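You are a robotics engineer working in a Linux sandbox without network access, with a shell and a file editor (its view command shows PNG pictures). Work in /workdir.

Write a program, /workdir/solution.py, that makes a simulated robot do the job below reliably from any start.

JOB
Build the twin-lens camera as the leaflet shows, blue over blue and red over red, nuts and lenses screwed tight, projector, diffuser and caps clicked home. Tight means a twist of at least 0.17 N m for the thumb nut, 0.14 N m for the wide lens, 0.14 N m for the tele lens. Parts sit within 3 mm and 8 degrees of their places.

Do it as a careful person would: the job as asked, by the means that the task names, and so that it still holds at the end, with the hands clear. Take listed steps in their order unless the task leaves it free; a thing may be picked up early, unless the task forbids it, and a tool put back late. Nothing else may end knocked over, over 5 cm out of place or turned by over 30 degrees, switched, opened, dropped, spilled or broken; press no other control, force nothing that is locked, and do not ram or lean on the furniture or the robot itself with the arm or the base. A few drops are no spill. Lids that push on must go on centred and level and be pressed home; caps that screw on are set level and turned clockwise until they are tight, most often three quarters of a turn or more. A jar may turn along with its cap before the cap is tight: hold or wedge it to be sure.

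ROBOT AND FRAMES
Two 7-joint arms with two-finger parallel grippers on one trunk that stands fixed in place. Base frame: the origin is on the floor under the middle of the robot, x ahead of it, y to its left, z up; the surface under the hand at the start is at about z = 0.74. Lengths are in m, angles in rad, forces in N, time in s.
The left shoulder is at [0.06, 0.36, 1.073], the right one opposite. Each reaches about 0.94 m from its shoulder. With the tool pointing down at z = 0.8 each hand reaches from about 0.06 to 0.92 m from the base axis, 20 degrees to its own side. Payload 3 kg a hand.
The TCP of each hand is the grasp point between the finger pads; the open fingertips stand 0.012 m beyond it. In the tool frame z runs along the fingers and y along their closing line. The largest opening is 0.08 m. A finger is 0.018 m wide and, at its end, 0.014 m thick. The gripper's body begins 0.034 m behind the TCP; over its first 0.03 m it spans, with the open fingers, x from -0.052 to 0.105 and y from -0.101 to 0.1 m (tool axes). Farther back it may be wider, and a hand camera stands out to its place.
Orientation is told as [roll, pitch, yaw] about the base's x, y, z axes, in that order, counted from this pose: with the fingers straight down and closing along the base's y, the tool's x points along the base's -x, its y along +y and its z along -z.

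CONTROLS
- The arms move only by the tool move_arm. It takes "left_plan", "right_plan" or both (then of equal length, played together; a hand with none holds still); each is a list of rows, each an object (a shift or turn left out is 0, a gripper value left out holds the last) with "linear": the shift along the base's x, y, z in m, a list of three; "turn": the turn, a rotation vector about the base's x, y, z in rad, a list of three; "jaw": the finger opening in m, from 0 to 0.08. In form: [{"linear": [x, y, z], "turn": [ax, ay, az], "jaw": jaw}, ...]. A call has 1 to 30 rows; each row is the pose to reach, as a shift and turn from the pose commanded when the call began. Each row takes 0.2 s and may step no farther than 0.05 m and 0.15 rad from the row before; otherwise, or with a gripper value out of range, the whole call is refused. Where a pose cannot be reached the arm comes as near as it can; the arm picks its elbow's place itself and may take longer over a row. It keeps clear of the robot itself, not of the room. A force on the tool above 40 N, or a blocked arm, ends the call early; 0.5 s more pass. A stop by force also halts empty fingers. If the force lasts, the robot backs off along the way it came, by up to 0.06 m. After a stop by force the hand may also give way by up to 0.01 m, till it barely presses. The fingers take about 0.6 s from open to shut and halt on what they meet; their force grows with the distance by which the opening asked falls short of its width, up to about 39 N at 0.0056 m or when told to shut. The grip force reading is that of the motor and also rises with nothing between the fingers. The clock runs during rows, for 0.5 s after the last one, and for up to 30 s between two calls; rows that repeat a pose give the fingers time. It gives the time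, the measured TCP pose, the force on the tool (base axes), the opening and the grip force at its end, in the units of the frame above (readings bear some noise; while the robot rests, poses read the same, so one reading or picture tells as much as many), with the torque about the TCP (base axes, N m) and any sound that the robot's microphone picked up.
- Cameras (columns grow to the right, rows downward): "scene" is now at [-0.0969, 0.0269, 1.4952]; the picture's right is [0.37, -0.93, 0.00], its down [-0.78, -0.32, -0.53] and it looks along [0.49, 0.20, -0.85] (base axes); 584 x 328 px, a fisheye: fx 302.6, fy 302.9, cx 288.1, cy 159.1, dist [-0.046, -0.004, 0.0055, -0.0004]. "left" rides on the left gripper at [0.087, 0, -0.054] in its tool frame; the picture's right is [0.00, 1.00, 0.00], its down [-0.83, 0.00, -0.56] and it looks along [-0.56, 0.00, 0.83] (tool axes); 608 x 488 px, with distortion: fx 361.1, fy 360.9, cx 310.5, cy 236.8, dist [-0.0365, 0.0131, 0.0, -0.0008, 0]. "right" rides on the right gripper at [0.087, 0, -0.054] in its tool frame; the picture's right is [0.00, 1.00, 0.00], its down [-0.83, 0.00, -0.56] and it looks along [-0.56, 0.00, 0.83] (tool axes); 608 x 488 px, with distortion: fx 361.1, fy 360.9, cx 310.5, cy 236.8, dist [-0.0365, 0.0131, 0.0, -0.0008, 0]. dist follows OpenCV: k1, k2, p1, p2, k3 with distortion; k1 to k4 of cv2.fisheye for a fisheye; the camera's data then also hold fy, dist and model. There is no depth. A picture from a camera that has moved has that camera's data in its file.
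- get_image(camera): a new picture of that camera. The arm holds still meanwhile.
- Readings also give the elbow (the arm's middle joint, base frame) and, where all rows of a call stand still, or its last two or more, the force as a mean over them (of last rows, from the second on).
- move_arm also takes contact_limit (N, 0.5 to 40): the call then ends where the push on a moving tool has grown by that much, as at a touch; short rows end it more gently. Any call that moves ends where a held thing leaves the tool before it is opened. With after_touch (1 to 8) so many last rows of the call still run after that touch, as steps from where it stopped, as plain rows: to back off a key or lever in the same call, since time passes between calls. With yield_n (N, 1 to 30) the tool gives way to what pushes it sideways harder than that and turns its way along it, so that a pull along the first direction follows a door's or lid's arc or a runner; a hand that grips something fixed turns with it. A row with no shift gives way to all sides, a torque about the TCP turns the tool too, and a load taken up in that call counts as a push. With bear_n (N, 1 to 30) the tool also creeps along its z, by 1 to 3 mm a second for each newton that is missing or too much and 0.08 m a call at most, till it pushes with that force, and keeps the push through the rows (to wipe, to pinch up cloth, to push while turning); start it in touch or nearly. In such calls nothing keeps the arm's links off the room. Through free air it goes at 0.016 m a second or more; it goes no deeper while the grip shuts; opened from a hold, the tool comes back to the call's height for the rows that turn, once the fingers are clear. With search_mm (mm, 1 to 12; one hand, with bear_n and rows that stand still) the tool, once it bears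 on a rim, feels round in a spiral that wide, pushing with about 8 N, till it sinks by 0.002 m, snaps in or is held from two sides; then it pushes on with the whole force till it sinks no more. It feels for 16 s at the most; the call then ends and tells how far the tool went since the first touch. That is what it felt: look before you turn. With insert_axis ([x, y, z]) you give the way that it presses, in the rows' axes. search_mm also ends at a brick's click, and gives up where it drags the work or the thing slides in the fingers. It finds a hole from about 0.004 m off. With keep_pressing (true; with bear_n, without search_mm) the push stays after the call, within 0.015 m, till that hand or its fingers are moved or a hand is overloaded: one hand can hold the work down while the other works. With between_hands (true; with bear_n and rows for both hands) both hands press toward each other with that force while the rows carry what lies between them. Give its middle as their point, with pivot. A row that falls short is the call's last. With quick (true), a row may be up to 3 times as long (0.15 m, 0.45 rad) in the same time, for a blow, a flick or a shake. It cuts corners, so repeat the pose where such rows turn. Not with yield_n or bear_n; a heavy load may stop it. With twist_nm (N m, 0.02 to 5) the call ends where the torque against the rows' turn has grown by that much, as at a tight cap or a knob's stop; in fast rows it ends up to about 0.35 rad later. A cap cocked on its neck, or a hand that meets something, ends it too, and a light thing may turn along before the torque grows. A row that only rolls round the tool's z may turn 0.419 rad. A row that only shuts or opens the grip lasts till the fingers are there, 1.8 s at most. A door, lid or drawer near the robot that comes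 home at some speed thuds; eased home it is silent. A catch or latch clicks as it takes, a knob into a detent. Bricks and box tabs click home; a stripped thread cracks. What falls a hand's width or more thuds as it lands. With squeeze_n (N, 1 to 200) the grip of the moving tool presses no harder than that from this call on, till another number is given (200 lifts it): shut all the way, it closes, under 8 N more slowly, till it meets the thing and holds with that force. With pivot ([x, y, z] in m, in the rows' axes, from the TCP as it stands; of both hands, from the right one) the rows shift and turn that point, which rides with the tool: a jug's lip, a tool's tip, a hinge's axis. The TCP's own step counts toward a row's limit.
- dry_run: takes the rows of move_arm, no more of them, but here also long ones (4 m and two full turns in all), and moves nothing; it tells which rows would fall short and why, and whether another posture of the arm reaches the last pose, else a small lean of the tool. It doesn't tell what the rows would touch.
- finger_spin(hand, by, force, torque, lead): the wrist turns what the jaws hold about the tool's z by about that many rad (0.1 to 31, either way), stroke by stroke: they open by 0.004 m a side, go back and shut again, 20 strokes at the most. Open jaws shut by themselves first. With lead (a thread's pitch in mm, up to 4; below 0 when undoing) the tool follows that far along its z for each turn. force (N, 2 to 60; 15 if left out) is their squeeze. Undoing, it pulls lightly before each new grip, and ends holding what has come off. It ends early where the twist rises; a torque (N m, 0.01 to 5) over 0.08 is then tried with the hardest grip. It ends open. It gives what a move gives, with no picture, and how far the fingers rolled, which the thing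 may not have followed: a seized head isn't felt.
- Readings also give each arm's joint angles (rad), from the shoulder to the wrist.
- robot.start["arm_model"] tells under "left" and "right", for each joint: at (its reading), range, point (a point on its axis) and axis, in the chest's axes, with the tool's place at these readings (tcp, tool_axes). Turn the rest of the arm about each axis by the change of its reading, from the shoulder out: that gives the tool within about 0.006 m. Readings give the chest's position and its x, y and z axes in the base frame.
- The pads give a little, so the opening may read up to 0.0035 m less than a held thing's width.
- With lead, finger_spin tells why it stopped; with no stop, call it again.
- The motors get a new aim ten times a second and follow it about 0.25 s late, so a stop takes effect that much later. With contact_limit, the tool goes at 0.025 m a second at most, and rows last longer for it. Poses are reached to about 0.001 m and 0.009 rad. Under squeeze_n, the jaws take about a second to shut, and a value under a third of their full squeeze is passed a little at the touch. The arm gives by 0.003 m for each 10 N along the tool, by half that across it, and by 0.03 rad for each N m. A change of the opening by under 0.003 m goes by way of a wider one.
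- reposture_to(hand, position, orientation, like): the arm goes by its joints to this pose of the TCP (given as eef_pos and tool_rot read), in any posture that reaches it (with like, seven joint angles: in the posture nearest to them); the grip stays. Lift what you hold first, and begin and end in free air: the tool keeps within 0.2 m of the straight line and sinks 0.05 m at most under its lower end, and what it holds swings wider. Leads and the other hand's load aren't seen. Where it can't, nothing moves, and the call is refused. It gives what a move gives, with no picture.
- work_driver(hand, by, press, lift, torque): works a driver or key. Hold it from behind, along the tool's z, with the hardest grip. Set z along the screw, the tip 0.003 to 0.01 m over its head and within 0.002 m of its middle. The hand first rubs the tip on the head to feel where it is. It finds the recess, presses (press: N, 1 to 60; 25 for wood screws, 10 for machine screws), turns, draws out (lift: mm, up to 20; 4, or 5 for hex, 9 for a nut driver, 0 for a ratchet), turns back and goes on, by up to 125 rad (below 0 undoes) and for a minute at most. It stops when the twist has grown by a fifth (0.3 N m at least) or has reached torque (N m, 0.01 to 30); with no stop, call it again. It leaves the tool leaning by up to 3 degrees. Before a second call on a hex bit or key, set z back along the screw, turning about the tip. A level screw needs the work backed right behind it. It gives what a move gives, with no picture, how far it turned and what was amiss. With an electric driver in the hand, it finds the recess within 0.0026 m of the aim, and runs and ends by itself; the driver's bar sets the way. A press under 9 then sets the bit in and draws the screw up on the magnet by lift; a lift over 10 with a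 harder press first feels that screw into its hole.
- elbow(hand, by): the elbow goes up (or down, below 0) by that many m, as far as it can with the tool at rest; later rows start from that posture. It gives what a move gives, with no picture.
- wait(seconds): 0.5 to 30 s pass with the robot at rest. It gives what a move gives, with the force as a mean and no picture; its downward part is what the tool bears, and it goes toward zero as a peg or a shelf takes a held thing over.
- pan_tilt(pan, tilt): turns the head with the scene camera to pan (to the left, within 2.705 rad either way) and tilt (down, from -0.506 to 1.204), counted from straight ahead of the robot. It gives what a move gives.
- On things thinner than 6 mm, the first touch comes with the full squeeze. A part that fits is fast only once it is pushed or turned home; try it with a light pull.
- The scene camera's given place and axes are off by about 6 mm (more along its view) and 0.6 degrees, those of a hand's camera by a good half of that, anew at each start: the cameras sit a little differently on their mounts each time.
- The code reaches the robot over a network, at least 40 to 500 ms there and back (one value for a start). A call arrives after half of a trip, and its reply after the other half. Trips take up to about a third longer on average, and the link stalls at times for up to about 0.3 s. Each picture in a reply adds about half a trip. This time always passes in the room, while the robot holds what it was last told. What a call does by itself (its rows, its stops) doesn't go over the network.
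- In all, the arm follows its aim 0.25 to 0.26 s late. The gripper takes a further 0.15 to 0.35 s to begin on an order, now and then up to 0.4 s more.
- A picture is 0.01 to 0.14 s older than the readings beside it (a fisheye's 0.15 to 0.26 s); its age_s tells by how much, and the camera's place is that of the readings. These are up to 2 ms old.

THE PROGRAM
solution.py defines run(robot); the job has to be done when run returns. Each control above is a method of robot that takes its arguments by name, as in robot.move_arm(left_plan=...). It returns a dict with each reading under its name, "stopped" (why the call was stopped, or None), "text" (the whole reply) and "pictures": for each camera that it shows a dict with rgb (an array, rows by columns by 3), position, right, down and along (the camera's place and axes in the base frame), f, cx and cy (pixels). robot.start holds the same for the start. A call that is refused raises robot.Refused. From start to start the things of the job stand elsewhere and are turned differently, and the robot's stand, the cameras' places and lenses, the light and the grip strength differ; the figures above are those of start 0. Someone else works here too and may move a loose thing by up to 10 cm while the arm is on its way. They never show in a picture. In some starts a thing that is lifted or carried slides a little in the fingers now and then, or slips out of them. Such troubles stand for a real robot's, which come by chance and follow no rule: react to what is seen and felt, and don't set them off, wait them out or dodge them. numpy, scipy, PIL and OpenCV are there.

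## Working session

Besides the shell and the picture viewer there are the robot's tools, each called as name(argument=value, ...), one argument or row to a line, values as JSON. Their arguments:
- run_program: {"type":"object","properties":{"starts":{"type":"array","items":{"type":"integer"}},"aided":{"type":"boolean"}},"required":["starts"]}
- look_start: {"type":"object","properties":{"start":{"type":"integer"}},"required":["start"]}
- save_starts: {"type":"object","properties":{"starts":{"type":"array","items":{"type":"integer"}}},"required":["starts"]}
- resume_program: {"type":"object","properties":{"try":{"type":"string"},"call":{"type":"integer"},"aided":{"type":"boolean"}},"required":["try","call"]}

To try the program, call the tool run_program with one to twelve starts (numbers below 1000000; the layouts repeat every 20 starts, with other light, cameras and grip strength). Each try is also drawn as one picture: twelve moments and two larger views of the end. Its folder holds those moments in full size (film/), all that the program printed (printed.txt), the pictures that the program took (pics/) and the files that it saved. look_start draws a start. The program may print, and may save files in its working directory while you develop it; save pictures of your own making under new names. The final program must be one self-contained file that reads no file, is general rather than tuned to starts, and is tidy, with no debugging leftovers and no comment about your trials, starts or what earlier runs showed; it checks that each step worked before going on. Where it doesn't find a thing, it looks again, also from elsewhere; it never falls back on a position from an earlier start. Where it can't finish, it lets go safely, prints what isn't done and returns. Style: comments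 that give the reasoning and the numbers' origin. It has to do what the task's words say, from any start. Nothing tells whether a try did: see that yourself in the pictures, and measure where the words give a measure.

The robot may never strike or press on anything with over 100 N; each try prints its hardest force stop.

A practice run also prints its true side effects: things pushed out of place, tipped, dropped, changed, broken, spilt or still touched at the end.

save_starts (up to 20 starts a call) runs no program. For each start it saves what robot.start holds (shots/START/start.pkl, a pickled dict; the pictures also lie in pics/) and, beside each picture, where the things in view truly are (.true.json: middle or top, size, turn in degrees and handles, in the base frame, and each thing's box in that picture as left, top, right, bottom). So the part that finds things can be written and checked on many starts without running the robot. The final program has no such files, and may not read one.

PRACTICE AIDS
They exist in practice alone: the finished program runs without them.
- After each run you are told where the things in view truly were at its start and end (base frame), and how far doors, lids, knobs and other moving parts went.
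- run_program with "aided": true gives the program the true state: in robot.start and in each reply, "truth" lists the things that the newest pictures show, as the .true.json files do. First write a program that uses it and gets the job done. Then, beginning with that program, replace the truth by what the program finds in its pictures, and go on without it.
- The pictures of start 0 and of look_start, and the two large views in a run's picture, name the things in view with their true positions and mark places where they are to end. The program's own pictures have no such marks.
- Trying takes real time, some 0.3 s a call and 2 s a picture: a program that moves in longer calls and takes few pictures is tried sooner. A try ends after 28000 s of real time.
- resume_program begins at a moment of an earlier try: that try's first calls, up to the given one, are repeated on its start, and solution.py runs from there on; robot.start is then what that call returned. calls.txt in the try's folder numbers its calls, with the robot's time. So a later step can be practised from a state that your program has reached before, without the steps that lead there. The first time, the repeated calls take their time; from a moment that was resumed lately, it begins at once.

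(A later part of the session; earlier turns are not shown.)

```bash
cd /workdir; cat src/p4* src/p5*
```

```text
# ---------------------------------------------------------------- moving

TOOL_DOWN = np.diag([-1.0, 1.0, -1.0])
# With the tool upright at the table's level an arm gets to 0.80 m from its shoulder.
REACH = 0.775
# The last joint has 5.72 rad; this much either way of its middle leaves a little for the elbow.
WRIST = 2.7


class Trouble(Exception):
    """A step went wrong; it may be tried again."""


def rotation(pose):
    return Rotation.from_euler("xyz", pose[3:]).as_matrix()


def hand_at(pose, opening=0.0):
    return fingers(pose[:3], rotation(pose) @ TOOL_DOWN, opening)


def raised(pose, by):
    return pose + np.r_[0, 0, by, 0, 0, 0]


def drawn_back(pose, by):
    """The pose so far back along the fingers."""
    return pose + np.r_[rotation(pose)[:, 2] * by, 0, 0, 0]


def pose_for(held, position, yaw):
    """The pose, at this yaw of the hand, in which a held part stands upright at position."""
    lean = np.cross(TOOL_DOWN @ held.axes[:, 2], UP)
    size = np.linalg.norm(lean) + 1e-9
    turn = rz(yaw) @ spin(lean / size * np.arcsin(min(size, 1)))
    roll, pitch, heading = Rotation.from_matrix(turn).as_euler("xyz")
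    return np.r_[position - turn @ TOOL_DOWN @ held.position, roll, pitch, yaw + wrap(heading - yaw)]


class Arm:
    """One arm. A pose is x, y, z, roll, pitch and yaw; the yaw counts on past half a turn."""

    def __init__(self, robot, side):
        self.robot, self.side, self.sign = robot, side, 1 if side == "left" else -1
        self.shoulder = np.array([0.06, 0.36 * self.sign, 1.073])
        self.held = None  # The part in the fingers, in the tool's axes.
        self.tint, self.heard = None, ""
        self.read(robot.start)
        picture = robot.start["pictures"][side]
        self.mount = np.r_[(picture["position"] - self.pose[:3]) @ camera_axes(picture), 0, 0, 0]

    def easy_yaw(self, point):
        """The yaw at the middle of the wrist's range, with the tool at this point."""
        return np.arctan2(*(point[:2] - self.shoulder[:2])[::-1]) - self.sign * np.pi / 4

    def wound(self, yaw, point):
        return self.easy_yaw(point) + wrap(yaw - self.easy_yaw(point))

    def reaches(self, pose):
        # The wrist stands 0.21 m behind the TCP, so leaning the hand back adds reach. Over 0.2 m
        # past the robot's middle it would meet the other, parked hand.
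        return (flat(drawn_back(pose, 0.21)[:3] - self.shoulder) < REACH
                and pose[1] * self.sign > -0.2 and abs(pose[5] - self.easy_yaw(pose)) < WRIST)

    def load(self, pose=None):
        return self.held.on(hand_at(self.pose if pose is None else pose))

    def has_lost_part(self):
        return self.held and self.opening < GRIPS[self.held.kind].width - 5 * MM

    def read(self, reply):
        position, (roll, pitch, yaw) = (np.array(reply[f"{self.side}_{name}"])
                                        for name in ("eef_pos", "tool_rot"))
        self.pose = np.r_[position, roll, pitch, self.wound(yaw, position)]
        self.opening = reply[f"{self.side}_opening"]
        self.joints = np.array(reply[f"{self.side}_joint angles"])
        self.twist = reply[f"{self.side}_moment"][2]
        self.heard += "".join(line for line in reply["text"].splitlines() if "heard" in line)

    def rows(self, rows, **options):
        """Plays rows; tells whether they ran to their end."""
        try:
            reply = self.robot.move_arm(**{f"{self.side}_plan": rows}, **options)
        except self.robot.Refused as refusal:
            raise Trouble(f"a move was refused: {refusal}")
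        self.read(reply)
        dbg_reply(self, reply, options)  #DBG
        if self.has_lost_part():
            raise Trouble(f"the {self.held.kind} left the fingers")
        return not reply["stopped"]

    def move(self, *poses, step=0.045, jaw=None, **options):
        """Goes through the poses in straight lines; False if a touch ended the move."""
        path = [self.pose]
        for pose in poses:
            way = pose - path[-1]
            count = 1 + int(max(np.linalg.norm(way[:3]) / step, np.linalg.norm(way[3:]) / 0.13))
            path += list(path[-1] + way * np.arange(1, count + 1)[:, None] / count)
        grip = {} if jaw is None else {"jaw": jaw}
        # 24 rows turn by less than half a turn, so that their rotation vectors don't flip.
        for first in range(0, len(path) - 1, 24):
            start, *leg = path[first:first + 25]
            rows = [dict(linear=(pose[:3] - start[:3]).tolist(),
                         turn=turn_between(rotation(start), rotation(pose)).tolist(), **grip)
                    for pose in leg]
            if not self.rows(rows, **options):
                return False
            miss = self.pose - leg[-1]
            if np.linalg.norm(miss[:3]) > 10 * MM or np.linalg.norm(miss[3:]) > 0.06:
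                raise Trouble(f"the {self.side} arm fell short of its aim")
        return True

    def go(self, *poses, **options):
        """A move through what should be free air."""
        if not self.move(*poses, **options):
            raise Trouble(f"the {self.side} hand met something on its way")

    def unwind(self):
        """Turns of the hand wind joints 1 and 3 against each other, and the elbow then swings
        out sideways, where it may meet the room. This brings it back over the shoulder."""
        first, second, third, fourth, _, sixth, last = self.joints
        if abs(third) > 0.35 and abs(last + self.sign * np.pi / 4) < WRIST - 0.2:
            before = self.pose  #DBG
            try:
                self.read(self.robot.reposture_to(
                    hand=self.side, position=self.pose[:3].tolist(),
                    orientation=wrap(self.pose[3:]).tolist(),
                    like=[first + third, second, 0, fourth, 0, sixth, last]))
            except self.robot.Refused:
                dbg("  unwind refused")  #DBG
                pass
            dbg("  unwind", self.side, round(third, 2), "->", self.joints[2], (self.pose - before) * 1000)  #DBG

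    def settle(self, pose):
        """Each move ends up to 1 mm off at random; small corrections take that out."""
        for _ in range(4):
            miss = pose - self.pose
            if flat(miss) < 0.45 * MM and abs(miss[2]) < MM and abs(miss[3:]).max() < 0.008:
                break
            self.go(pose)

    def feel(self, pose, step=2 * MM):
        """Moves toward the pose until it touches; 2 mm a row keeps the late stop under 10 N."""
        return not self.move(pose, step=step, contact_limit=3)

    def shut(self, force):
        self.rows([{"jaw": 0}], squeeze_n=force)

    def open(self, opening):
        self.held = None
        self.rows([{"jaw": opening}])

    def look(self):
        # The hand creeps for a moment after a move, and a picture comes without readings.
        self.read(self.robot.wait(seconds=0.5))
        picture = self.robot.get_image(camera=self.side)["pictures"][self.side]
        view = View(picture, hand_at(self.pose, self.opening), self.mount, self.tint)
        self.tint = view.tint
        dbg_view(self, view)  #DBG
        return view


# ---------------------------------------------------------------- the bench

Grip = namedtuple("Grip", "tip width")
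# How high over a part's foot the fingertips go, and how wide the part is there (mm). The tips
# are as low as lets them clear the part's neighbours once it is in place.
GRIPS = {kind: Grip(tip * MM, width * MM) for kind, (tip, width) in {
    "board": (4, 26.6), "filter": (8, 19.4), "baffle": (10, 33), "projector": (13, 21.4),
    "spacer": (15, 15.4), "plate": (-4, 47.6), "nut": (6, 23.6), "diffuser": (9, 23),
    "wide": (20, 39.8), "tele": (37, 31), "blue cap": (2.5, 45.6), "red cap": (2.5, 36.6)}.items()}
TIP = 12 * MM
# The fingers stand this much wider than a part when they come down round it, or let go of it.
WIDE, AJAR = 14 * MM, 8 * MM
# The gripper as the other hand's camera shows it, 5 mm oversize: the slim body, the lump behind
# it, the camera on its stalk, the body's wider top, and the wrist.
BODY = [box((26, 106), -70, -29, ANY), box((29, 27), -70, -36, ANY, at=(-28, 0)),
        box((55, 20), -110, -37, ANY, at=(55, 0)), box((57, 106), -110, -65, ANY),
        box((85, 106), -250, -100, ANY)]
# The leaflet's face as measured in pictures: width, height, and how far it leans back (rad).
LEAFLET = 0.42, 0.265, 0.47
# A hand this high over the table passes over the leaflet.
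OVERHEAD = 0.295


class Bench:
    """What is known of the table, and the moves and looks that depend on it."""

    def __init__(self, robot):
        self.arms = [Arm(robot, side) for side in ("left", "right")]
        self.unparked = list(self.arms)
        self.table = 0.74
        self.ground = Ground(self.table)
        self.loose, self.work = [], []  # The work is the base and all that is fitted to it.
        self.fixed, self.leaflet = [], np.zeros((0, 3))
        self.aim, self.shunned = None, []  # The pose being tried, and those that led to trouble.

    def things(self, near, without=None):
        """The known things that may be in the way of a hand or a look at this point."""
        return [thing for thing in self.loose + self.work + self.fixed if thing is not without
                and flat(thing.position - near[:3]) < 0.2 + thing.radius]

    def obstacles(self, without=None):
        rims = [thing.edges(thing.position + UP)[0][::2]
                for thing in self.loose + self.work + self.fixed if thing is not without]
        return np.vstack(rims + [self.leaflet])

    def gaps(self, pose, opening, points):
        """How much room the fingers' parts and the gripper's body have in this pose."""
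        hand = hand_at(pose, opening)
        hand.solids = hand.solids + BODY
        return hand.gaps(points[np.hypot(*(points - pose[:3])[:, :2].T) < 0.25])

    def merit(self, arm, pose, opening, points):
        """Rates a pose by its room, up to 15 mm, then by the wrist's ease; None if it won't do."""
        gaps = self.gaps(pose, opening, points)
        if gaps.min() < 0.5 * MM or not arm.reaches(pose):
            return None
        troubles = sum(flat(pose - bad) < 0.03 and abs(pose[5] - bad[5]) < 0.5
                       for bad in self.shunned)
        strain = abs(pose[5] - arm.easy_yaw(pose))
        return np.minimum(gaps, 15 * MM).sum() - strain ** 2 * MM - troubles * 0.05

    def travel(self, arm, pose, opening=None):
        """Takes one hand to the pose, with the other one out of its way."""
        for other in [a for a in self.unparked if a is not arm]:
            self.park(other)
        self.unparked = [arm]
        self.cross(arm, pose, opening)
        if arm.pose[2] > pose[2] + 3 * MM:
            arm.go(pose)

    def cross(self, arm, pose, opening=None):
        """Goes to the pose, or to above it, just high enough to clear everything by 15 mm."""
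        points, start, end = self.obstacles(), arm.pose.copy(), pose.copy()
        way = end - start
        shares = np.linspace(0, 1, 2 + int(flat(way) / 0.015 + abs(way[5]) / 0.15))[:, None]

        def clear(pose):
            return (self.gaps(pose, max(arm.opening, opening or 0), points).min() > 15 * MM
                    and (not arm.held or arm.load(pose).gaps(points).min() > 15 * MM))

        for level in np.arange(min(start[2], end[2]), 1.2, 0.01):
            start[2], end[2] = max(start[2], level), max(end[2], level)
            if all(clear(pose) for pose in start + shares * (end - start)):
                break
        arm.go(start, end, jaw=opening)
        arm.unwind()

    def park(self, arm):
        """Takes a hand up in front of its own shoulder, with its slim side to the other arm."""
        self.cross(arm, np.r_[0.6, 0.38 * arm.sign, self.table + 0.34, 0, 0, -arm.sign * np.pi / 2])

    def look(self, arm):
        view = arm.look()
        self.ground.add(view)
        return view

    def look_from(self, arm, pose):
        """Looks from this pose, or from as near to it as reach and room allow."""
        pose, points, opening = pose.copy(), self.obstacles(), None if arm.held else 0.08
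        out = pose[:2] - arm.shoulder[:2]
        # Drawn in closer than 0.35 m, an arm throws its elbow out behind.
        pose[:2] = arm.shoulder[:2] + out * np.clip(flat(out), 0.35, REACH - 0.02) / flat(out)
        while self.gaps(pose, opening or arm.opening, points).min() < 15 * MM:
            pose = raised(pose, 0.01)
        self.travel(arm, pose, opening)
        return self.look(arm)

    def nearest_arm(self, point):
        return min(self.arms, key=lambda arm: flat(point - arm.shoulder))

    # ------------------------------------------------------------ finding things

    def overviews(self, yaw):
        """Views of all that the arms reach. They slant by 23 degrees: steeper ones catch glare."""
        for arm, ys in zip(self.arms[::-1], ((-0.3, -0.08), (0.14, 0.36, 0.58))):
            for k, y in enumerate(ys):
                for x in (0.42, 0.55, 0.68)[::(-1) ** k]:
                    pose = np.r_[x, y, self.table + OVERHEAD, 0, 0.2, yaw * arm.sign]
                    yield arm, self.look_from(arm, pose)

    def views_round(self, point):
        """Views of a point's surroundings from three sides, and then of the whole table."""
        arm = self.nearest_arm(point)
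        for turn in (0, 2, -2):
            yaw = arm.easy_yaw(point) + turn
            yield self.look_from(arm, np.r_[point + rz(yaw) @ (0, 0, 0.19), 0, 0.1, yaw])
        for yaw in (0, -1):
            yield from (view for _, view in self.overviews(yaw))

    def survey(self, wanted):
        """Finds the wanted things and the leaflet, and calibrates both cameras on the way."""
        views, sightings = [], []
        for yaw in (0, -1.2, 1):
            for arm, view in self.overviews(yaw):
                views.append((arm, view))
                sightings += detect(view, MODELS, self.table)
            if not self.take_stock(sightings, wanted):
                break
        if not self.work:
            raise Trouble("the base was not found")
        for arm in self.arms:
            self.calibrate(arm)
        self.ground, sightings = Ground(self.table), []
        for arm, view in views:
            view.remount(arm.mount)
            self.ground.add(view)
            sightings += detect(view, MODELS, self.table)
        base = self.work
        self.take_stock(sightings, wanted)
        self.work = base
        dbg_stock(self, sightings)  #DBG

    def take_stock(self, sightings, wanted):
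        """Sets up the bench from the sightings; tells how many things are missing."""
        things = elect(sightings, wanted)
        self.work = [thing for thing in things if thing.kind == "base"]
        self.loose = [thing for thing in things if thing.kind != "base"]
        self.fixed = [Thing("rails", thing.position - UP * PLATE_REST * MM, thing.axes, RAILS)
                      for thing in things if thing.kind == "plate"]
        edge = self.ground.leaflet()
        if edge:
            (middle, heading), (width, height, lean) = edge, LEAFLET
            _, side, up = grid([0], np.linspace(-width / 2, width / 2, 43),
                               np.linspace(0, height, 40)).T
            self.leaflet = middle + np.c_[up * np.tan(lean), side, up] @ rz(heading).T
        return len(wanted) - len(things)

    def calibrate(self, arm):
        """Finds how the camera sits on the hand, from eight views round the base or a part."""
        thing = self.work[0]
        if flat(thing.position - arm.shoulder) > REACH - 0.05:
            thing = min(self.loose, key=lambda t: abs(flat(t.position - arm.shoulder) - 0.62))
        for _ in range(3):
            views = []
            for k, turn in enumerate(np.linspace(2.2, -2.2, 8)):
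                yaw = arm.easy_yaw(thing.position) + turn
                aside = (0, 0.05 * (-1) ** k, 0.13 + 0.03 * (k % 3 == 0))
                pose = np.r_[thing.position + rz(yaw) @ aside, 0, 0, yaw]
                views.append(self.look_from(arm, pose))
            mount, found, share = fit_mount(views, thing, arm.mount,
                                            self.things(thing.position, thing))
            dbg("calibrate", arm.side, thing.kind, mount * 1000, found.position * 1000, share)  #DBG
            if share > 0.6:
                arm.mount = mount
                if thing is self.work[0]:
                    self.work, self.table = [found], found.position[2]
                return
            thing = self.find_work()[0] if thing is self.work[0] else self.seek(thing.kind, thing)
        raise Trouble(f"the {arm.side} camera could not be calibrated")

    def seek(self, kind, lost=None):
        """Finds a part that is not where it was, and puts it on the bench's list."""
        self.loose = [thing for thing in self.loose if thing is not lost]
        for view in self.views_round((lost or self.work[0]).position):
            known = self.loose + self.work
            found = [(score, thing) for score, thing in detect(view, [kind], self.table, known)
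                     if all(footprint_gap(other, thing.position) > 3 * MM for other in known)]
            dbg("seek", kind, [(round(s, 2), t.position * 1000) for s, t in found])  #DBG
            if found:
                self.loose.append(max(found, key=lambda sighting: sighting[0])[1])
                return self.loose[-1]
        raise Trouble(f"no {kind} was found")

    def follow_work(self, view, others, reach=8 * MM, swing=0.06):
        """Updates the work's place, since it slides at a light push; False if it is not seen."""
        whole = merged(self.work)
        others = others + [t for t in self.things(whole.position) if t not in self.work]
        starts = [whole, locate(view, whole, reach, others, swing)[0]]
        found, share = pin_down(view, starts, (5 * MM, 5 * MM, 0, 0, 0, 0.04), others)
        score = match(view, found, others, halo=True)
        dbg("  work", (found.position - whole.position) * 1000, round(found.yaw - whole.yaw, 4), round(share, 2), round(score, 2), dbg_truth(self.work[0].within(whole).on(found)))  #DBG
        if share < 0.4 or score < 0.6:
            return False
        self.work = [thing.within(whole).on(found) for thing in self.work]
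        return True

    def find_work(self):
        for view in self.views_round(self.work[0].position):
            if self.follow_work(view, []) or self.follow_work(view, [], 0.12, 0.5):
                return self.work
        raise Trouble("the base was not found again")

    # ------------------------------------------------------------ choosing grips

    def grips(self, arm, part, leans=(0,)):
        """The poses in which the arm can take the part, with their merits, the best first."""
        grip, points, found = GRIPS[part.kind], self.obstacles(part), []
        yaws, offsets = np.arange(0, 6.2, np.pi / 24), [0]
        if part.kind == "plate":
            # Only across its width, and anywhere between its rails.
            yaws, offsets = (0, np.pi), np.arange(-48, 49, 12) * MM
        elif part.kind == "board":
            # At these angles its barrel is narrowest; at others it turns between the pads.
            yaws = np.radians(np.arange(15, 360, 30))
        for yaw, lean, offset in grid(part.yaw + np.array(yaws), leans, offsets):
            # A leaning finger's corner, 9 mm off its middle, hangs lower than its tip would.
            position = part.point([offset, 0, grip.tip + TIP + 9 * MM * abs(lean)])
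            position[2] = max(position[2], self.table + TIP + 2 * MM)
            pose = np.r_[position, 0, lean, arm.wound(yaw, position)]
            merit = self.merit(arm, pose, grip.width + WIDE, points)
            if merit is not None:
                found.append((merit - 0.03 * abs(lean) - 0.5 * abs(offset), pose))
        return sorted(found, key=lambda option: -option[0])

    def free_places(self, part, arms):
        """Places on bare table that these arms reach: the roomiest and nearest first."""
        bare = cv2.distanceTransform(self.ground.bare.astype(np.uint8), cv2.DIST_L2, 5)
        spots = self.ground.cells[::4, ::4][bare[::4, ::4] * Ground.CELL > part.radius + 0.015]
        for arm in arms:
            spots = spots[abs(np.hypot(*(spots - arm.shoulder)[:, :2].T) - 0.53) < 0.2]
        room = cKDTree(self.obstacles(part)[:, :2]).query(spots[:, :2])[0] - part.radius
        merits = np.minimum(room, 0.07) - 0.1 * np.hypot(*(spots - part.position)[:, :2].T)
        return [spots[k] for k in np.argsort(-merits) if room[k] > 0.02]
```

```bash
cd /workdir; cat src/p6*; cat build.sh; cat dev/debug.py; cat dev/ed.py; cat dev/digest.sh
```

```text
# ---------------------------------------------------------------- the job

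Step = namedtuple("Step", "kind host x z mouth click thread twist", defaults=(False, 0, 0))
# The leaflet's steps. Each part goes on its host, x mm along the base, its foot z mm over the
# table; mouth mm higher it first meets what guides it. A thread takes it down the last so many
# mm, and twist is the least that counts as tight (N m).
EYES, STUDS = (-EYE_X, EYE_X), (-STUD_X, STUD_X)
STEPS = ([Step("board", "base", x, 22, 7.2) for x in EYES]
         + [Step("filter", "board", x, 30.7, 5.5) for x in EYES]
         + [Step("baffle", "board", x, 24, 21) for x in EYES]
         + [Step("projector", "base", 0, 19.3, 7, click=True)]
         + [Step("spacer", "base", x, 18, 45) for x in STUDS]
         + [Step("plate", "base", 0, 48, 15)]
         + [Step("nut", "base", x, 54, 9, thread=5.7, twist=0.17) for x in STUDS]
         + [Step("diffuser", "plate", 0, 49, 5.2, click=True),
            Step("wide", "plate", -EYE_X, 54, 4.3, thread=4.3, twist=0.14),
            Step("tele", "plate", EYE_X, 54, 4.3, thread=4.3, twist=0.14),
            Step("blue cap", "wide", -EYE_X, 84.5, 9.8, click=True),
            Step("red cap", "tele", EYE_X, 104.5, 9.7, click=True)])
PITCH = 1 * MM
# Squeezes (N): parts slide in the fingers under 15 N; 200 stands for the hardest grip.
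FIRM, HARDEST = 28, 200


class Job(Bench):
    """Builds the camera with the arm that reaches it best; the other one hands parts over."""

    def __init__(self, robot):
        super().__init__(robot)
        self.builder, self.troubled, self.doubts = self.arms[0], False, []

    def prepare(self):
        self.survey(["base"] + [step.kind for step in STEPS])
        large = [thing for thing in self.work + self.loose if thing.kind in ("base", "plate")]
        self.builder = min(self.arms,
                           key=lambda arm: max(flat(t.position - arm.shoulder) for t in large))

    def do(self, step):
        """Carries out one step, with up to six tries."""
        for tries_left in reversed(range(6)):
            try:
                self.recover()
                self.fetch(step)
                self.insert(step)
                if step.thread:
                    self.screw(step)
                self.confirm(step)
                return
            except Trouble as trouble:
                print(f"{step.kind}: {trouble}")
                self.troubled = True
                if not tries_left:
                    raise

    def host(self, step):
        place = self.work[0].point([step.x * MM, 0, 0])
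        return min((thing for thing in self.work if thing.kind == step.host),
                   key=lambda thing: flat(thing.position - place))

    def seat(self, step):
        """The step's part as it is to end."""
        host = self.host(step)
        x, y, _ = host.point([step.x * MM if host.kind in ("base", "plate") else 0, 0, 0])
        return Thing(step.kind, [x, y, self.table + step.z * MM], rz(self.work[0].yaw))

    def seating(self, step, held, yaw, height=0):
        """The pose that brings a held part so many mm over its seat, as near this yaw as fits."""
        seat = self.seat(step)
        if step.kind in KEYED:
            part = held.on(hand_at(pose_for(held, seat.position, yaw)))
            yaw += wrap(seat.yaw - part.yaw, KEYED[step.kind])
        return pose_for(held, seat.position + UP * height * MM, yaw)

    def seatings(self, step, held):
        """The yaws at which the builder can seat a held part, with their merits, the best first."""
        arm, points, found = self.builder, self.obstacles(), []
        for turn in np.arange(-WRIST, WRIST, 1.3 if step.kind in KEYED else 0.1):
            pose = self.seating(step, held, arm.easy_yaw(self.seat(step).position) + turn)
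            merit = self.merit(arm, pose, GRIPS[step.kind].width + AJAR, points)
            if merit is not None:
                found.append((merit, pose[5]))
        return sorted(found, reverse=True)

    # ------------------------------------------------------------ taking parts

    def fetch(self, step):
        """Ends with the step's part in the builder's fingers, held upright."""
        for _ in range(6):
            parts = [thing for thing in self.loose if thing.kind == step.kind]
            part = min(parts or [self.seek(step.kind)],
                       key=lambda thing: flat(thing.position - self.seat(step).position))
            grips = self.grips(self.builder, part)
            if part.kind in KEYED:
                grips = [(merit + seatings[0][0], pose) for merit, pose in grips
                         if (seatings := self.seatings(step, part.within(hand_at(pose))))]
            if grips:
                if self.pick(self.builder, part, max(grips, key=lambda grip: grip[0])[1]):
                    return
                continue
            # It is too far off or hemmed in: it has to be moved, or else a neighbour first.
            nearest = sorted(self.loose, key=lambda thing: footprint_gap(thing, part.position))
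            if not any(self.shift(thing) for thing in nearest
                       if footprint_gap(thing, part.position) < part.radius + 0.04):
                raise Trouble(f"there is no room to take the {part.kind}")
        raise Trouble(f"the {step.kind} could not be taken")

    def shift(self, part):
        """Has either arm, leaning if need be, move a part to a free place; False if neither can."""
        grips = [(merit, arm, pose) for arm in self.arms
                 for merit, pose in self.grips(arm, part, np.linspace(-0.45, 0.45, 7))[:1]]
        if grips:
            _, arm, pose = max(grips, key=lambda grip: grip[0])
            if self.pick(arm, part, pose):
                self.set_down(arm)
        return bool(grips)

    def pick(self, arm, part, pose):
        """Takes the part in about this pose. False if it is elsewhere; it is then found anew."""
        grip, others = GRIPS[part.kind], self.things(part.position, part)
        self.aim = pose
        offset, turn = pose[:3] - part.position, pose[5] - part.yaw
        # Two looks, the second with the fingertips just over the part: it may be moved any time.
        over = part.height - offset[2] + TIP + 5 * MM
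        self.travel(arm, drawn_back(pose, over + 0.03), grip.width + WIDE)
        for reach in (10 * MM, 3 * MM):
            found, score = locate(self.look(arm), part, reach, others)
            dbg("  pick", part.kind, (found.position - part.position) * 1000, round(score, 2), dbg_truth(found))  #DBG
            if score < GOOD_MATCH:
                self.seek(part.kind, part)
                return False
            self.loose[self.loose.index(part)], part = found, found
            pose = np.r_[part.position + offset, pose[3:5],
                         pose[5] + wrap(part.yaw + turn - pose[5], np.pi / 2)]
            if reach > 3 * MM:
                arm.go(drawn_back(pose, over))
        arm.settle(drawn_back(pose, over))
        if arm.feel(pose, 3 * MM):
            raise Trouble(f"the hand met something beside the {part.kind}")
        arm.settle(pose)
        arm.shut(FIRM)
        found, score = locate(self.look(arm), part, 2 * MM, others)
        if abs(arm.opening - grip.width + MM) > 3 * MM or score < 0.5:
            raise Trouble(f"the {part.kind} is not well between the fingers")
        self.loose.remove(part)
        arm.held = found.within(hand_at(arm.pose))
        # The pads centre and square the part along their closing line.
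        arm.held.position[1] = 0
        dbg("  held", found.within(hand_at(arm.pose)).position * 1000, arm.opening, round(score, 2), dbg_truth(found))  #DBG
        arm.go(drawn_back(arm.pose, 0.02), step=0.01)
        return True

    def set_down(self, arm):
        """Stands the held part on a free place where the builder can take it upright."""
        part, points = arm.load(), self.obstacles()
        for place in self.free_places(part, {arm, self.builder})[:40]:
            poses = [pose_for(arm.held, place, arm.easy_yaw(place) + turn)
                     for turn in np.arange(-2.4, 2.5, 0.3)]
            merits = [self.merit(arm, pose, arm.opening + AJAR, points) for pose in poses]
            options = [(merit, pose) for merit, pose in zip(merits, poses) if merit is not None]
            if options and self.grips(self.builder, Thing(part.kind, place)):
                break
        else:
            raise Trouble(f"there is no free place for the {part.kind}")
        self.aim = pose = max(options, key=lambda option: option[0])[1]
        dbg("  set down", arm.side, part.kind, pose)  #DBG
        self.travel(arm, raised(pose, 0.015))
        arm.feel(raised(pose, -6 * MM))
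        part = arm.load()
        self.loose.append(Thing(part.kind, [*part.position[:2], self.table], rz(part.yaw)))
        self.let_go(arm, part)

    def let_go(self, arm, part):
        arm.open(GRIPS[part.kind].width + AJAR)
        arm.go(drawn_back(arm.pose, part.height - GRIPS[part.kind].tip + 0.02), step=0.015)

    # ------------------------------------------------------------ fitting parts

    def stroke_range(self, step):
        """The widest span of yaws through which the open hand can turn at the step's seat."""
        yaws = np.sort([yaw for _, yaw in self.seatings(step, self.builder.held)])
        spans = np.split(yaws, 1 + np.flatnonzero(np.diff(yaws) > 0.15))
        span = max(spans, key=len)
        if len(span) < 3:
            raise Trouble(f"there is no room to turn the {step.kind}")
        return span[0], span[-1]

    def line_up(self, step):
        """Brings the held part just over its seat, going by pictures of both; gives the yaw."""
        arm = self.builder
        for _ in range(5):
            seatings = self.seatings(step, arm.held)
            if not seatings:
                raise Trouble(f"there is no room to seat the {step.kind}")
            yaw = self.stroke_range(step)[1] - 0.15 if step.thread else seatings[0][1]
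            self.aim = self.seating(step, arm.held, yaw)
            if step.kind == "plate":
                # From straight above, the plate hides all of the base.
                aside = rz(yaw) @ (0, 0.06, 0)
                aside *= -np.sign(aside @ (self.aim[:3] - arm.shoulder))
                view = self.look_from(arm, self.aim + np.r_[aside + UP * 0.035, 0, 0, 0])
                if not self.follow_work(view, [arm.load()]):
                    self.find_work()
            self.travel(arm, self.seating(step, arm.held, yaw, step.mouth + 14))
            arm.feel(self.seating(step, arm.held, yaw, step.mouth + 4), 4 * MM)
            view = self.look(arm)
            self.check_grip(view)
            if step.kind != "plate":
                if not self.follow_work(view, [arm.load()]):
                    self.find_work()
                    continue
                self.refine_host(step, view)
            pose = self.seating(step, arm.held, yaw, step.mouth + 2)
            # After a larger change the picture is taken again.
            if flat(pose - arm.pose) < 3 * MM and abs(pose - arm.pose)[3:].max() < 0.06:
                arm.settle(pose)
                return yaw
        raise Trouble(f"the {step.kind} could not be lined up")

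    def insert(self, step):
        """Sets the held part on its seat, or on the start of its thread."""
        arm = self.builder

        def short():
            return (arm.load().position[2] - self.seat(step).position[2]) / MM - step.thread

        for _ in range(3):
            yaw = self.line_up(step)
            dbg("  aim", dbg_truth(arm.load()), dbg_truth(self.work[0]))  #DBG
            arm.heard = ""
            arm.feel(self.seating(step, arm.held, yaw, step.thread - 2))
            dbg("  touch", round(short(), 1), arm.heard, dbg_truth(arm.load()))  #DBG
            if short() > 1.5:
                arm.rows([{}] * 2, bear_n=8, search_mm=4)
                dbg("  search", round(short(), 1), arm.heard, dbg_truth(arm.load()))  #DBG
            for force in (14, 24):
                if step.click and "snap" not in arm.heard:
                    arm.shut(HARDEST)
                    arm.rows([{}] * 8, bear_n=force)
                    dbg("  press", force, round(short(), 1), arm.heard, dbg_truth(arm.load()))  #DBG
            if "snap" in arm.heard if step.click else short() < 2:
                return
            arm.go(raised(arm.pose, (step.mouth + 8 - step.thread - short()) * MM), step=0.01)
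        raise Trouble(f"the {step.kind} did not go in")

    def check_grip(self, view):
        """Measures how the held part has slid or turned between the pads."""
        arm = self.builder
        part = arm.load()
        spans = (4 * MM, 0, 4 * MM, 0, 0.05 if part.kind == "plate" else 0.15,
                 0.3 if part.kind == "board" else 0)
        found, share = pin_down(view, [part], spans, self.work, view.hand.axes)
        dbg("  grip", (found.position - part.position) @ view.hand.axes * 1000, np.degrees(turn_between(part.axes, found.axes) @ view.hand.axes), round(share, 2), round(match(view, found, self.work), 2), dbg_truth(part), dbg_truth(found))  #DBG
        if share < 0.4:
            raise Trouble(f"the {part.kind} is not well between the fingers")
        # A shift along the line of sight is measured only to 1.5 mm. What shows as less than
        # 2.5 px is therefore left as it was measured on the table.
        outline = part.edges(view.position)[0]
        if np.percentile(np.hypot(*(view.project(found.point(part.local(outline)))
                                    - view.project(outline)).T), 80) > 2.5:
            dbg("  grip changed")  #DBG
            arm.held = found.within(view.hand)

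    def refine_host(self, step, view):
        """A host has up to 1 mm of play on the base, so it is measured by itself as well."""
        host = self.host(step)
        others = [thing for thing in self.work if thing is not host] + [self.builder.load()]
        (found,), share = fit(view, [host], spread_of(host, 0.5 * MM, 0.004), others,
                              widths=(2, 1.5))
        dbg("  host", (found.position - host.position) * 1000, round(found.yaw - host.yaw, 4), round(share, 2))  #DBG
        if share > 0.5:
            self.work[self.work.index(host)] = found

    def roll(self, by, **options):
        """Rolls the builder's hand about the vertical in the longest rows allowed."""
        count = 1 + int(abs(by) / 0.4)
        return self.builder.rows([{"turn": [0, 0, by * (k + 1) / count]} for k in range(count)],
                                 **options)

    def screw(self, step):
        """Turns the part down its thread stroke by stroke, and then tight."""
        arm, (low, high) = self.builder, self.stroke_range(step)
        grip, full = GRIPS[step.kind], 2 * np.pi * step.thread * MM / PITCH
        x, y, _ = arm.load().position
        arm.held, turned, seated, peaks = None, 0, False, []

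        def take_anew(yaw):
            rest = np.clip(full - turned, 0, full) * PITCH / (2 * np.pi)
            arm.open(grip.width + AJAR)
            self.roll(yaw - arm.pose[5])
            arm.settle(np.r_[x, y, self.table + step.z * MM + rest + grip.tip + TIP, 0, 0, yaw])

        while turned < 1.6 * full:
            before = arm.pose[5]
            if seated:
                peak = self.tighten(step, low)
                seated = peak > 0.1
                peaks += [peak] if seated else []
            else:
                # The first stroke presses a little, so that the thread takes.
                free = self.roll(low - before, twist_nm=0.12, **({} if turned else {"bear_n": 3}))
                seated = not free or arm.twist > 0.1
            turned += before - arm.pose[5]
            dbg("  stroke", round(turned, 1), not seated, arm.twist, (arm.pose[:3] - (x, y, self.table)) * 1000)  #DBG
            if peaks and turned < full - 4 * np.pi:
                break
            # A weak grip slips at about 0.2 N m but gains a degree with each pass, so each
            # further pass may do with less of a margin: from a half down to a tenth.
            if peaks and (max(peaks) > (1.6 - 0.1 * len(peaks)) * step.twist or len(peaks) == 5):
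                if max(peaks) < 1.1 * step.twist:
                    self.doubts.append(f"the {step.kind} took a twist of only {max(peaks):.2f} N m")
                return
            take_anew(high)
            if not seated:
                arm.shut(16)
        turned = min(turned, full)
        while turned > -np.pi:
            take_anew(low)
            arm.shut(HARDEST)
            self.roll(high - low)
            turned -= high - low
        arm.held = Thing(step.kind, [0, 0, grip.tip + TIP], TOOL_DOWN)
        raise Trouble(f"the {step.kind} did not run down its thread")

    def tighten(self, step, low):
        """Turns on in small steps with the hardest grip; gives the highest twist that lasted.

        A reading is off by 0.02 N m, so three in a row are averaged. It ends at one and a half
        times the twist that is asked: the base would turn along at about 0.4 N m.
        """
        arm = self.builder
        zero = np.mean([arm.robot.wait(seconds=0.5)[f"{arm.side}_moment"][2] for _ in range(3)])
        arm.shut(HARDEST)
        twists, peak = [0, 0], 0
        while arm.pose[5] > low + 0.05 and len(twists) < 30 and peak < 1.5 * step.twist:
            self.roll(-0.05)
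            twists.append(arm.twist - zero)
            peak = max(peak, np.mean(twists[-3:]))
        dbg("  tighten", round(zero, 3), round(peak, 3), np.round(twists[2:], 2).tolist(), arm.heard)  #DBG
        return peak

    def confirm(self, step):
        """Lets go, and sees from up to three sides whether the part sits in its place."""
        arm = self.builder
        grip, held = arm.pose.copy(), arm.held
        self.let_go(arm, self.seat(step))
        for view in chain([self.look(arm)], islice(self.views_round(grip[:3]), 2)):
            if self.follow_work(view, [self.seat(step)]):
                seat = self.seat(step)
                spans = 3 * MM, 3 * MM, 0, 0, 0, 0.1 if step.kind in KEYED else 0
                found, share = pin_down(view, [seat], spans, self.work)
                dbg("  confirm", step.kind, (found.position - seat.position) * 1000, round(found.yaw - seat.yaw, 4), round(share, 2), round(match(view, found, self.work), 2), dbg_truth(found), dbg_truth(seat))  #DBG
                if (share > 0.45 and flat(found.position - seat.position) < 2 * MM
                        and abs(wrap(found.yaw - seat.yaw)) < 0.07):
                    self.work.append(found)
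                    return
        if step.click or step.thread:
            # The click or the twist has shown it to be fast; pulling at it would lift the base.
            self.work.append(self.seat(step))
            return
        self.travel(arm, drawn_back(grip, held.height), GRIPS[step.kind].width + WIDE)
        arm.feel(grip, 3 * MM)
        arm.shut(FIRM)
        arm.held = held
        raise Trouble(f"the {step.kind} is not in its place")

    def recover(self):
        """Gets a hand out of wherever a step ended, and a part in it back onto the table."""
        if not self.troubled:
            return
        self.troubled = False
        if self.aim is not None:
            self.shunned.append(self.aim)
        for arm in self.unparked:
            lost = arm.load() if arm.has_lost_part() else None
            if lost or not arm.held:
                arm.open(min(0.08, arm.opening + AJAR))
            arm.move(drawn_back(arm.pose, 0.06), step=0.01)
            if lost:
                self.seek(lost.kind, lost.moved(UP * (self.table - lost.position[2])))
            elif arm.held:
                self.set_down(arm)


def run(robot):
    job, steps = Job(robot), list(STEPS)
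    try:
        job.prepare()
        while steps:
            dbg("==", steps[0].kind, steps[0].x)  #DBG
            job.do(steps[0])
            steps.pop(0)
    except Trouble as trouble:
        print(f"Stopped: {trouble}. Not done: {', '.join(step.kind for step in steps)}.")
    try:
        job.recover()
        for arm in job.unparked:
            job.park(arm)
    except Trouble as trouble:
        print(f"The hands are not parked: {trouble}.")
    if not steps:
        print(", but ".join(["The camera is built"] + job.doubts) + ".")
#!/bin/bash
# ./build.sh [final]
cd /workdir
if [ "$1" = final ]; then cat src/p*.py | grep -v '#DBG$' > solution.py; else cat src/p*.py dev/debug.py $1 > solution.py; fi
python -m py_compile solution.py && wc -l solution.py; rm -rf __pycache__


# ---- development only
import pickle, time
np.set_printoptions(precision=1, suppress=True, linewidth=200)
DBG = {"n": 0, "t": 0, "truth": [], "t0": time.time()}
NAMES = {'base':'camera base','board':'sensor board','filter':'filter cell','baffle':'light baffle','spacer':'spacer','plate':'front plate','nut':'thumb nut','projector':'dot projector','diffuser':'diffuser','wide':'wide lens','tele':'tele lens','blue cap':'lens cap','red cap':'lens cap'}
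def dbg(*a): print(f"[{DBG['n']} {DBG['t']:.0f}s]", *a, flush=True)
def dbg_reply(arm, reply, options):
    s = reply["stopped"]
    if s and not any(w in s for w in ("as much as was asked", "twist", "torque")): dbg("  STOP", s[:150], np.r_[arm.pose[:3] * 1000, np.degrees(arm.pose[3:])])
    for l in reply["text"].splitlines():
        if "heard" in l and "snap" not in l: dbg("  HEARD", l)
def dbg_view(arm, view): view.n = DBG["n"]; DBG.setdefault("views", {})[view.n] = view if DBG.get("keep") else None
def dbg_truth(thing):
    T = [t for t in DBG["truth"] if t["name"] == NAMES[thing.kind]]
    if not T: return ""
    c = thing.point([0, 0, thing.height / 2])
    t = min(T, key=lambda t: np.linalg.norm(c - t["centre"]))
    return f"T{(np.array(t['centre']) - c) * 1000}" + (f"tilt{t['tilt']}" if t["tilt"] else "") + (f"yaw{wrap(t['yaw'] - np.degrees(thing.yaw), 90):.0f}" if thing.kind in KEYED else "")
def dbg_stock(bench, sightings):
    for c in bench.work + bench.loose:
        s = [round(s, 2) for s, t in sightings if t.kind == c.kind and flat(t.position - c.position) < .012]
        dbg("  stock", c.kind, c.position * 1000, round(np.degrees(c.yaw)), sorted(s)[::-1])
    dbg("  wrong", [(round(s, 2), t.kind) for s, t in sightings if not any(c.kind == t.kind and flat(c.position - t.position) < .012 for c in bench.work + bench.loose)], "leaflet", bench.leaflet[[0, -40]] * 1000 if len(bench.leaflet) else None)
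class Log:
    def __init__(s, robot): s._r = robot; s.start = robot.start; s.Refused = robot.Refused
    def __getattr__(s, name):
        f = getattr(s._r, name)
        def g(**k):
            r = f(**k); DBG["n"] += 1; DBG["t"] = r.get("time_s", DBG["t"])
            DBG["truth"] = r.get("truth") or []
            if not DBG.get("replay"):
                e = {a: b for a, b in r.items() if a != "pictures"}
                e["pictures"] = {c: {a: b for a, b in p.items() if a != "rgb"} for c, p in r.get("pictures", {}).items()}
                with open("log.pkl", "ab") as o: pickle.dump((DBG["n"], name, k, e), o)
            return r
        return g
_run = run
def run(robot):
    if not DBG.get("replay"):
        st = dict(robot.start); st["pictures"] = {c: {a: b for a, b in p.items() if a != "rgb"} for c, p in st["pictures"].items()}
        pickle.dump(st, open("start.pkl", "wb"))
    _run(Log(robot))
    dbg("real time", round(time.time() - DBG["t0"]), "cpu", round(time.process_time()))
def ed(path, *pairs):
    path='/workdir/src/'+path if not path.startswith('/') else path
    s=open(path).read()
    for a,b in zip(pairs[::2],pairs[1::2]):
        assert s.count(a)==1,(s.count(a),a)
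        s=s.replace(a,b)
    open(path,'w').write(s)
def between(path,a,b,new):
    path='/workdir/src/'+path
    s=open(path).read(); assert s.count(a)==1,a
    i=s.index(a); j=s.index(b,i) if b else len(s)
    open(path,'w').write(s[:i]+new+s[j:])
#!/bin/bash
# troubles of runs
for r in "$@"; do echo "#### $r"; grep -v -e unwind -e stock -e ' wrong' -e '  host' -e '  work' -e '  pick' -e '  aim' -e 'it sank' -e '  stroke' -e '  held' -e '  confirm' -e '  grip' -e '  touch' -e '  search' -e '  press' -e '== ' -e 'set down' -e tighten -e 'seek .* \[\]' $r/printed.txt | cut -c1-230 | uniq | head -${N:-25}; done
```

```bash
cd /workdir; ls runs | tr '\n' ' '; echo; grep -n -B3 -A1 -E "left the fingers|left the tool" runs/0{1[0-9],21}_*/printed.txt | grep -v -e unwind | cut -c1-260 | head -90
```

```text
002_start0 003_start0 004_start0 005_start0 006_start100 006_start101 006_start102 006_start103 006_start104 006_start105 006_start106 006_start107 006_start108 006_start109 007_start110 007_start111 007_start112 007_start113 007_start114 007_start115 007_start116 007_start117 007_start118 007_start119 008_start118 009_start118 010_start118 011_start118 012_start118 013_start118 014_start118 015_start118 016_start118 017_start118 018_start118 019_start101 019_start102 019_start103 019_start118 020_start101 021_start120 021_start121 021_start122 021_start123 021_start124 021_start125 021_start126 021_start127 021_start128 021_start129 022_start122 023_start122 024_start122 
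runs/019_start102/printed.txt-224-[772 1336s]   pick wide [-0.7  1.2  0. ] 0.96 T[-0.3 -0.4  0.2]
runs/019_start102/printed.txt-225-[775 1339s]   pick wide [ 0.1 -0.1  0. ] 0.97 T[-0.4 -0.3  0.2]
runs/019_start102/printed.txt-226-[787 1356s]   held [-0.4 -0.1 38.2] 0.0391 0.96 T[ 0.5 -0.2  0.2]
runs/019_start102/printed.txt:227:[789 1364s]   STOP stopped in row 21 (left hand): the held thing left the tool; the commanded pose is now the measured one [493.4 172.  858.2  -0.1  -0.2  33.7]
runs/019_start102/printed.txt:228:wide: the wide left the fingers
runs/019_start102/printed.txt-229-[794 1375s]   pick tele [-0.2  0.1  0. ] 0.93 T[-0.3 -0.2  0.2]
--
runs/019_start102/printed.txt-326-[1228 2121s]   pick tele [-0.2 -0.6  0. ] 0.89 T[0.3 0.4 0.2]
runs/019_start102/printed.txt-327-[1239 2137s]   held [ 0.3 -0.2 57.6] 0.0303 0.86 T[0.3 0.2 0.2]
runs/019_start102/printed.txt-328-[1240 2139s]   set down left tele [ 0.3  0.1  0.8  0.   0.  -2.1]
runs/019_start102/printed.txt:329:wide: the tele left the fingers
runs/019_start102/printed.txt-330-[1247 2155s]   pick tele [-2.   0.8  0. ] 0.81 T[ 1.  -0.6  0.2]
--
runs/019_start118/printed.txt-213-[731 906s]   pick wide [-0.7  1.3  0. ] 0.95 T[-0.5 -0.4 -0.5]
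runs/019_start118/printed.txt-214-[734 908s]   pick wide [0. 0. 0.] 0.93 T[-0.5 -0.4 -0.5]
runs/019_start118/printed.txt-215-[745 918s]   held [-0.8  0.2 37.3] 0.0388 0.9 T[-0.7 -0.  -0.5]
runs/019_start118/printed.txt:216:[747 922s]   STOP stopped in row 8 (left hand): the held thing left the tool; the commanded pose is now the measured one [630.9 153.5 867.9   0.   -0.2  -3.3]
runs/019_start118/printed.txt:217:wide: the wide left the fingers
runs/019_start118/printed.txt-218-[752 932s]   pick wide [ 8.9 -9.2  0. ] 0.23 T[ 20.3 -24.3  -0.5]
--
runs/021_start121/printed.txt-134-[387 527s]   pick spacer [ 0.3 -1.1  0. ] 0.94 T[-0.3 -0.1  0.2]
runs/021_start121/printed.txt-135-[390 530s]   pick spacer [ 0.3 -0.8  0. ] 0.92 T[-0.7  0.7  0.2]
runs/021_start121/printed.txt-136-[399 538s]   held [-0.2  0.1 26.5] 0.0156 0.86 T[-0.6  1.1  0.2]
runs/021_start121/printed.txt:137:[401 542s]   STOP stopped in row 9 (left hand): the held thing left the tool; the commanded pose is now the measured one [ 590.8  -48.   846.4    0.5   -0.2 -101.9]
runs/021_start121/printed.txt:138:spacer: the spacer left the fingers
runs/021_start121/printed.txt-139-[407 553s] seek spacer [(0.93, array([657.6, -31.3, 739.8]))]
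--
runs/021_start121/printed.txt-155-[445 608s]   pick plate [0.2 0.3 0. ] 0.97 T[-0.2  0.9  0.2]yaw1
runs/021_start121/printed.txt-156-[453 616s]   held [-1.   0.3  7.4] 0.0478 0.82 T[-0.9  1.3  0.2]yaw-0
runs/021_start121/printed.txt-157-[457 622s]   work [ 0.  -0.9  0. ] 0.0009 0.68 0.9 T[-0.5  1.2  0.1]yaw0
runs/021_start121/printed.txt:158:[459 625s]   STOP stopped in row 1 (left hand): the held thing left the tool; the commanded pose is now the measured one [558.7  43.5 835.8   0.4   0.  -93.9]
runs/021_start121/printed.txt:159:plate: the plate left the fingers
runs/021_start121/printed.txt-160-[464 631s] seek plate []
--
runs/021_start125/printed.txt-233-[909 1156s]   pick tele [-0.7  0.8  0. ] 0.96 T[-0.4  1.2  0.3]
runs/021_start125/printed.txt-234-[912 1158s]   pick tele [-0. -0.  0.] 0.94 T[-0.4  1.2  0.3]
runs/021_start125/printed.txt-235-[920 1167s]   held [ 0.4  0.4 47.8] 0.0304 0.86 T[-1.1  1.1  0.3]
runs/021_start125/printed.txt:236:[922 1171s]   STOP stopped in row 10 (left hand): the held thing left the tool; the commanded pose is now the measured one [674.1 214.9 898.6  -0.4  -0.4 -23. ]
runs/021_start125/printed.txt:237:tele: the tele left the fingers
runs/021_start125/printed.txt-238-[927 1178s] seek tele []
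--
runs/021_start126/printed.txt-53-[272 448s]   pick board [0.2 0.2 0. ] 0.92 T[0.2 0.1 0. ]yaw-0
runs/021_start126/printed.txt-54-[275 450s]   pick board [0.1 0.1 0. ] 0.96 T[0.1 0.  0. ]yaw-0
runs/021_start126/printed.txt-55-[283 460s]   held [-0.2 -0.1 16.7] 0.0255 0.94 T[ 0.1 -0.1  0. ]yaw-0
runs/021_start126/printed.txt:56:board: the board left the fingers
```

```bash
cd /workdir; cat dev/util.py dev/vis.py dev/replay.py dev/pics.py dev/track.py; ls dev
```

```text
import pickle, numpy as np, cv2, glob
def readlog(d,pics=True):
    if not d.startswith('/'): d=sorted(glob.glob('/workdir/runs/'+d+'*'))[0]
    out=[]
    with open(d+'/log.pkl','rb') as f:
        while True:
            try: out.append(pickle.load(f))
            except EOFError: break
    files={c:sorted((f for f in glob.glob('%s/pics/*_%s.png'%(d,c)) if '/000_' not in f),key=lambda f:int(f.split('/')[-1].split('_')[0])) for c in('left','right','scene')}
    for n,name,k,e in out:
        for c,p in e.get('pictures',{}).items():
            if 'rgb' not in p and pics: p['rgb']=cv2.imread(files[c].pop(0))[...,::-1]
    return out
def up(i,k): return cv2.resize(i,None,fx=k,fy=k,interpolation=cv2.INTER_CUBIC)
def gam(i,g=0.7): return (255*(i/255.)**g).astype(np.uint8)
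def save(name,rgb): cv2.imwrite('/tmp/'+name+'.png',np.ascontiguousarray(rgb[...,::-1]))
def grid(ims,n):
    ims=list(ims)
    while len(ims)%n: ims.append(np.zeros_like(ims[0]))
    return np.vstack([np.hstack(ims[k:k+n]) for k in range(0,len(ims),n)])
import sys; sys.path.insert(0,'/workdir/dev')
from util import *
import json
__name__='vis'
exec(compile(''.join(open(f).read() for f in sorted(glob.glob('/workdir/src/p*.py'))+['/workdir/dev/debug.py']),'/workdir/solution.py','exec'))
np.set_printoptions(precision=2,suppress=True,linewidth=200)
TOOL0=np.diag([-1.,1,-1])
import util
def hand_of(e,h):
    return fingers(np.array(e[h+'_eef_pos']),Rotation.from_euler('xyz',e[h+'_tool_rot']).as_matrix()@TOOL0,e[h+'_opening'])
def logviews(run,mount=None,lo=0,hi=10**9):
    """views of a log: (n, side, view, truth)"""
    out=[]; last=None; tint={}; m0={}
    for n,name,k,e in readlog(run):
        if name=='get_image':
            h=k['camera']
            if h=='scene': continue
            p=e['pictures'][h]; hand=hand_of(last,h)
            if h not in m0: m0[h]=np.r_[(np.array(p['position'])-hand.position)@camera_axes(p),0,0,0]
            if not lo<=n<=hi and h in tint: continue
            v=View(p,hand,(mount or {}).get(h,m0[h]),tint.get(h)); tint[h]=v.tint; v.m0=m0[h]; v.n=n; v.side=h; v.truth=e.get('truth')
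            if lo<=n<=hi: out.append(v)
        elif 'left_eef_pos' in e: last=e
    return out
def draw(v,things,others=[],k=3,crop=True,pad=25,width=2,size=None):
    im=gam(up(v.rgb.astype(np.uint8),k),0.65).copy()
    for t in things:
        P,T=t.edges(v.position); vis=v.cast([v.hand]+things+others,P-v.position)[0]>0.995
        for u in v.project(P[vis]): cv2.circle(im,tuple(np.rint((u+.5)*k-.5).astype(int).tolist()),1+(k>3),(255,255,0),-1)
    if crop:
        u=np.vstack([v.project(t.corners()) for t in things]); c=(u.min(0)+u.max(0))/2*k
        s=size or int((u.max(0)-u.min(0)).max()*k+pad)
        im=cv2.getRectSubPix(im,(s,s),tuple(c))
    return np.ascontiguousarray(im[::-1,::-1])
"""replay(run, upto): runs the current src against a log; returns the Job as it is at call `upto`"""
import sys; sys.path.insert(0,'/workdir/dev')
from vis import *
class Halt(BaseException): pass
class Fake:
    class Refused(Exception): pass
    def __init__(s,run,upto):
        d=sorted(glob.glob('/workdir/runs/'+run+'*'))[0]
        s.L=readlog(run); s.start=pickle.load(open(d+'/start.pkl','rb')); s.k=0; s.upto=upto
    def __getattr__(s,name):
        def f(**k):
            if s.k>=min(s.upto,len(s.L)): raise Halt()
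            n,nm,kk,e=s.L[s.k]
            if nm!=name:
                if name=='reposture_to': raise s.Refused()
                print('DIVERGED at',n,nm,name); raise Halt()
            s.k+=1; return e
        return f
def replay(run,upto=10**9,quiet=False):
    import vis
    DBG.update(replay=True,keep=True,n=0)
    jobs=[]; init=Job.__init__
    def spy(self,robot): jobs.append(self); init(self,robot)
    Job.__init__=spy
    try: vis.run(Fake(run,upto))
    except Halt: pass
    Job.__init__=init
    return jobs[0]
if __name__=='__main__':
    replay(sys.argv[1],int(sys.argv[2]) if len(sys.argv)>2 else 10**9)
import sys; sys.path.insert(0,'/workdir/dev')
from util import *
L=readlog(sys.argv[1]); lo=int(sys.argv[2]) if len(sys.argv)>2 else 0; hi=int(sys.argv[3]) if len(sys.argv)>3 else 10**9
full=len(sys.argv)>4
ims=[]
for n,name,k,e in L:
    if name=='get_image' and lo<=n<=hi:
        i=list(e['pictures'].values())[0]['rgb'][::-1,::-1]
        i=cv2.resize(i,(456,366),interpolation=cv2.INTER_AREA) if full else i[:300,130:470]
        ims.append(cv2.putText(np.ascontiguousarray(gam(i,0.75)),str(n),(4,14),0,0.5,(255,255,0)))
    if e.get('stopped') and 'passed its limit' in e['stopped']: print(n,e['stopped'][:90],e['left_eef_pos'],e['left_tool_rot'])
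save('a',grid(ims,4 if full else 5))
# track.py RUN name : print when a thing's truth changes
import sys; sys.path.insert(0,'/workdir/dev')
from util import *
run,name=sys.argv[1],sys.argv[2]; lo=int(sys.argv[3]) if len(sys.argv)>3 else 0; hi=int(sys.argv[4]) if len(sys.argv)>4 else 1e9
L=readlog(run,pics=False); last=None
for n,nm,k,e in L:
    if not lo<=n<=hi: continue
    T=[t for t in e.get('truth') or [] if t['name']==name]
    s=[(np.round(np.array(t['centre'])*1000).astype(int).tolist(),t['tilt'],t['yaw']) for t in T]
    for x in s:
        if last is None: last=[]
        if not any(np.abs(np.array(x[0])-y[0]).max()<2 and abs(x[1]-y[1])<3 for y in last[-4:]):
            print(n,nm,x,{a:np.round(np.array(e[a+'_eef_pos'])*1000).astype(int).tolist() for a in('left','right') if a+'_eef_pos' in e}); last.append(x)
ba.py
base.py
cam.py
debug.py
digest.sh
ed.py
joints.py
mech.py
mech2.py
pics.py
replay.py
t_cal.py
t_det.py
t_det2.py
t_dim.py
t_dim2.py
t_dim3.py
t_dim4.py
t_map.py
t_plan.py
tight.py
track.py
truth.py
util.py
vis.py
x_hand.py
```

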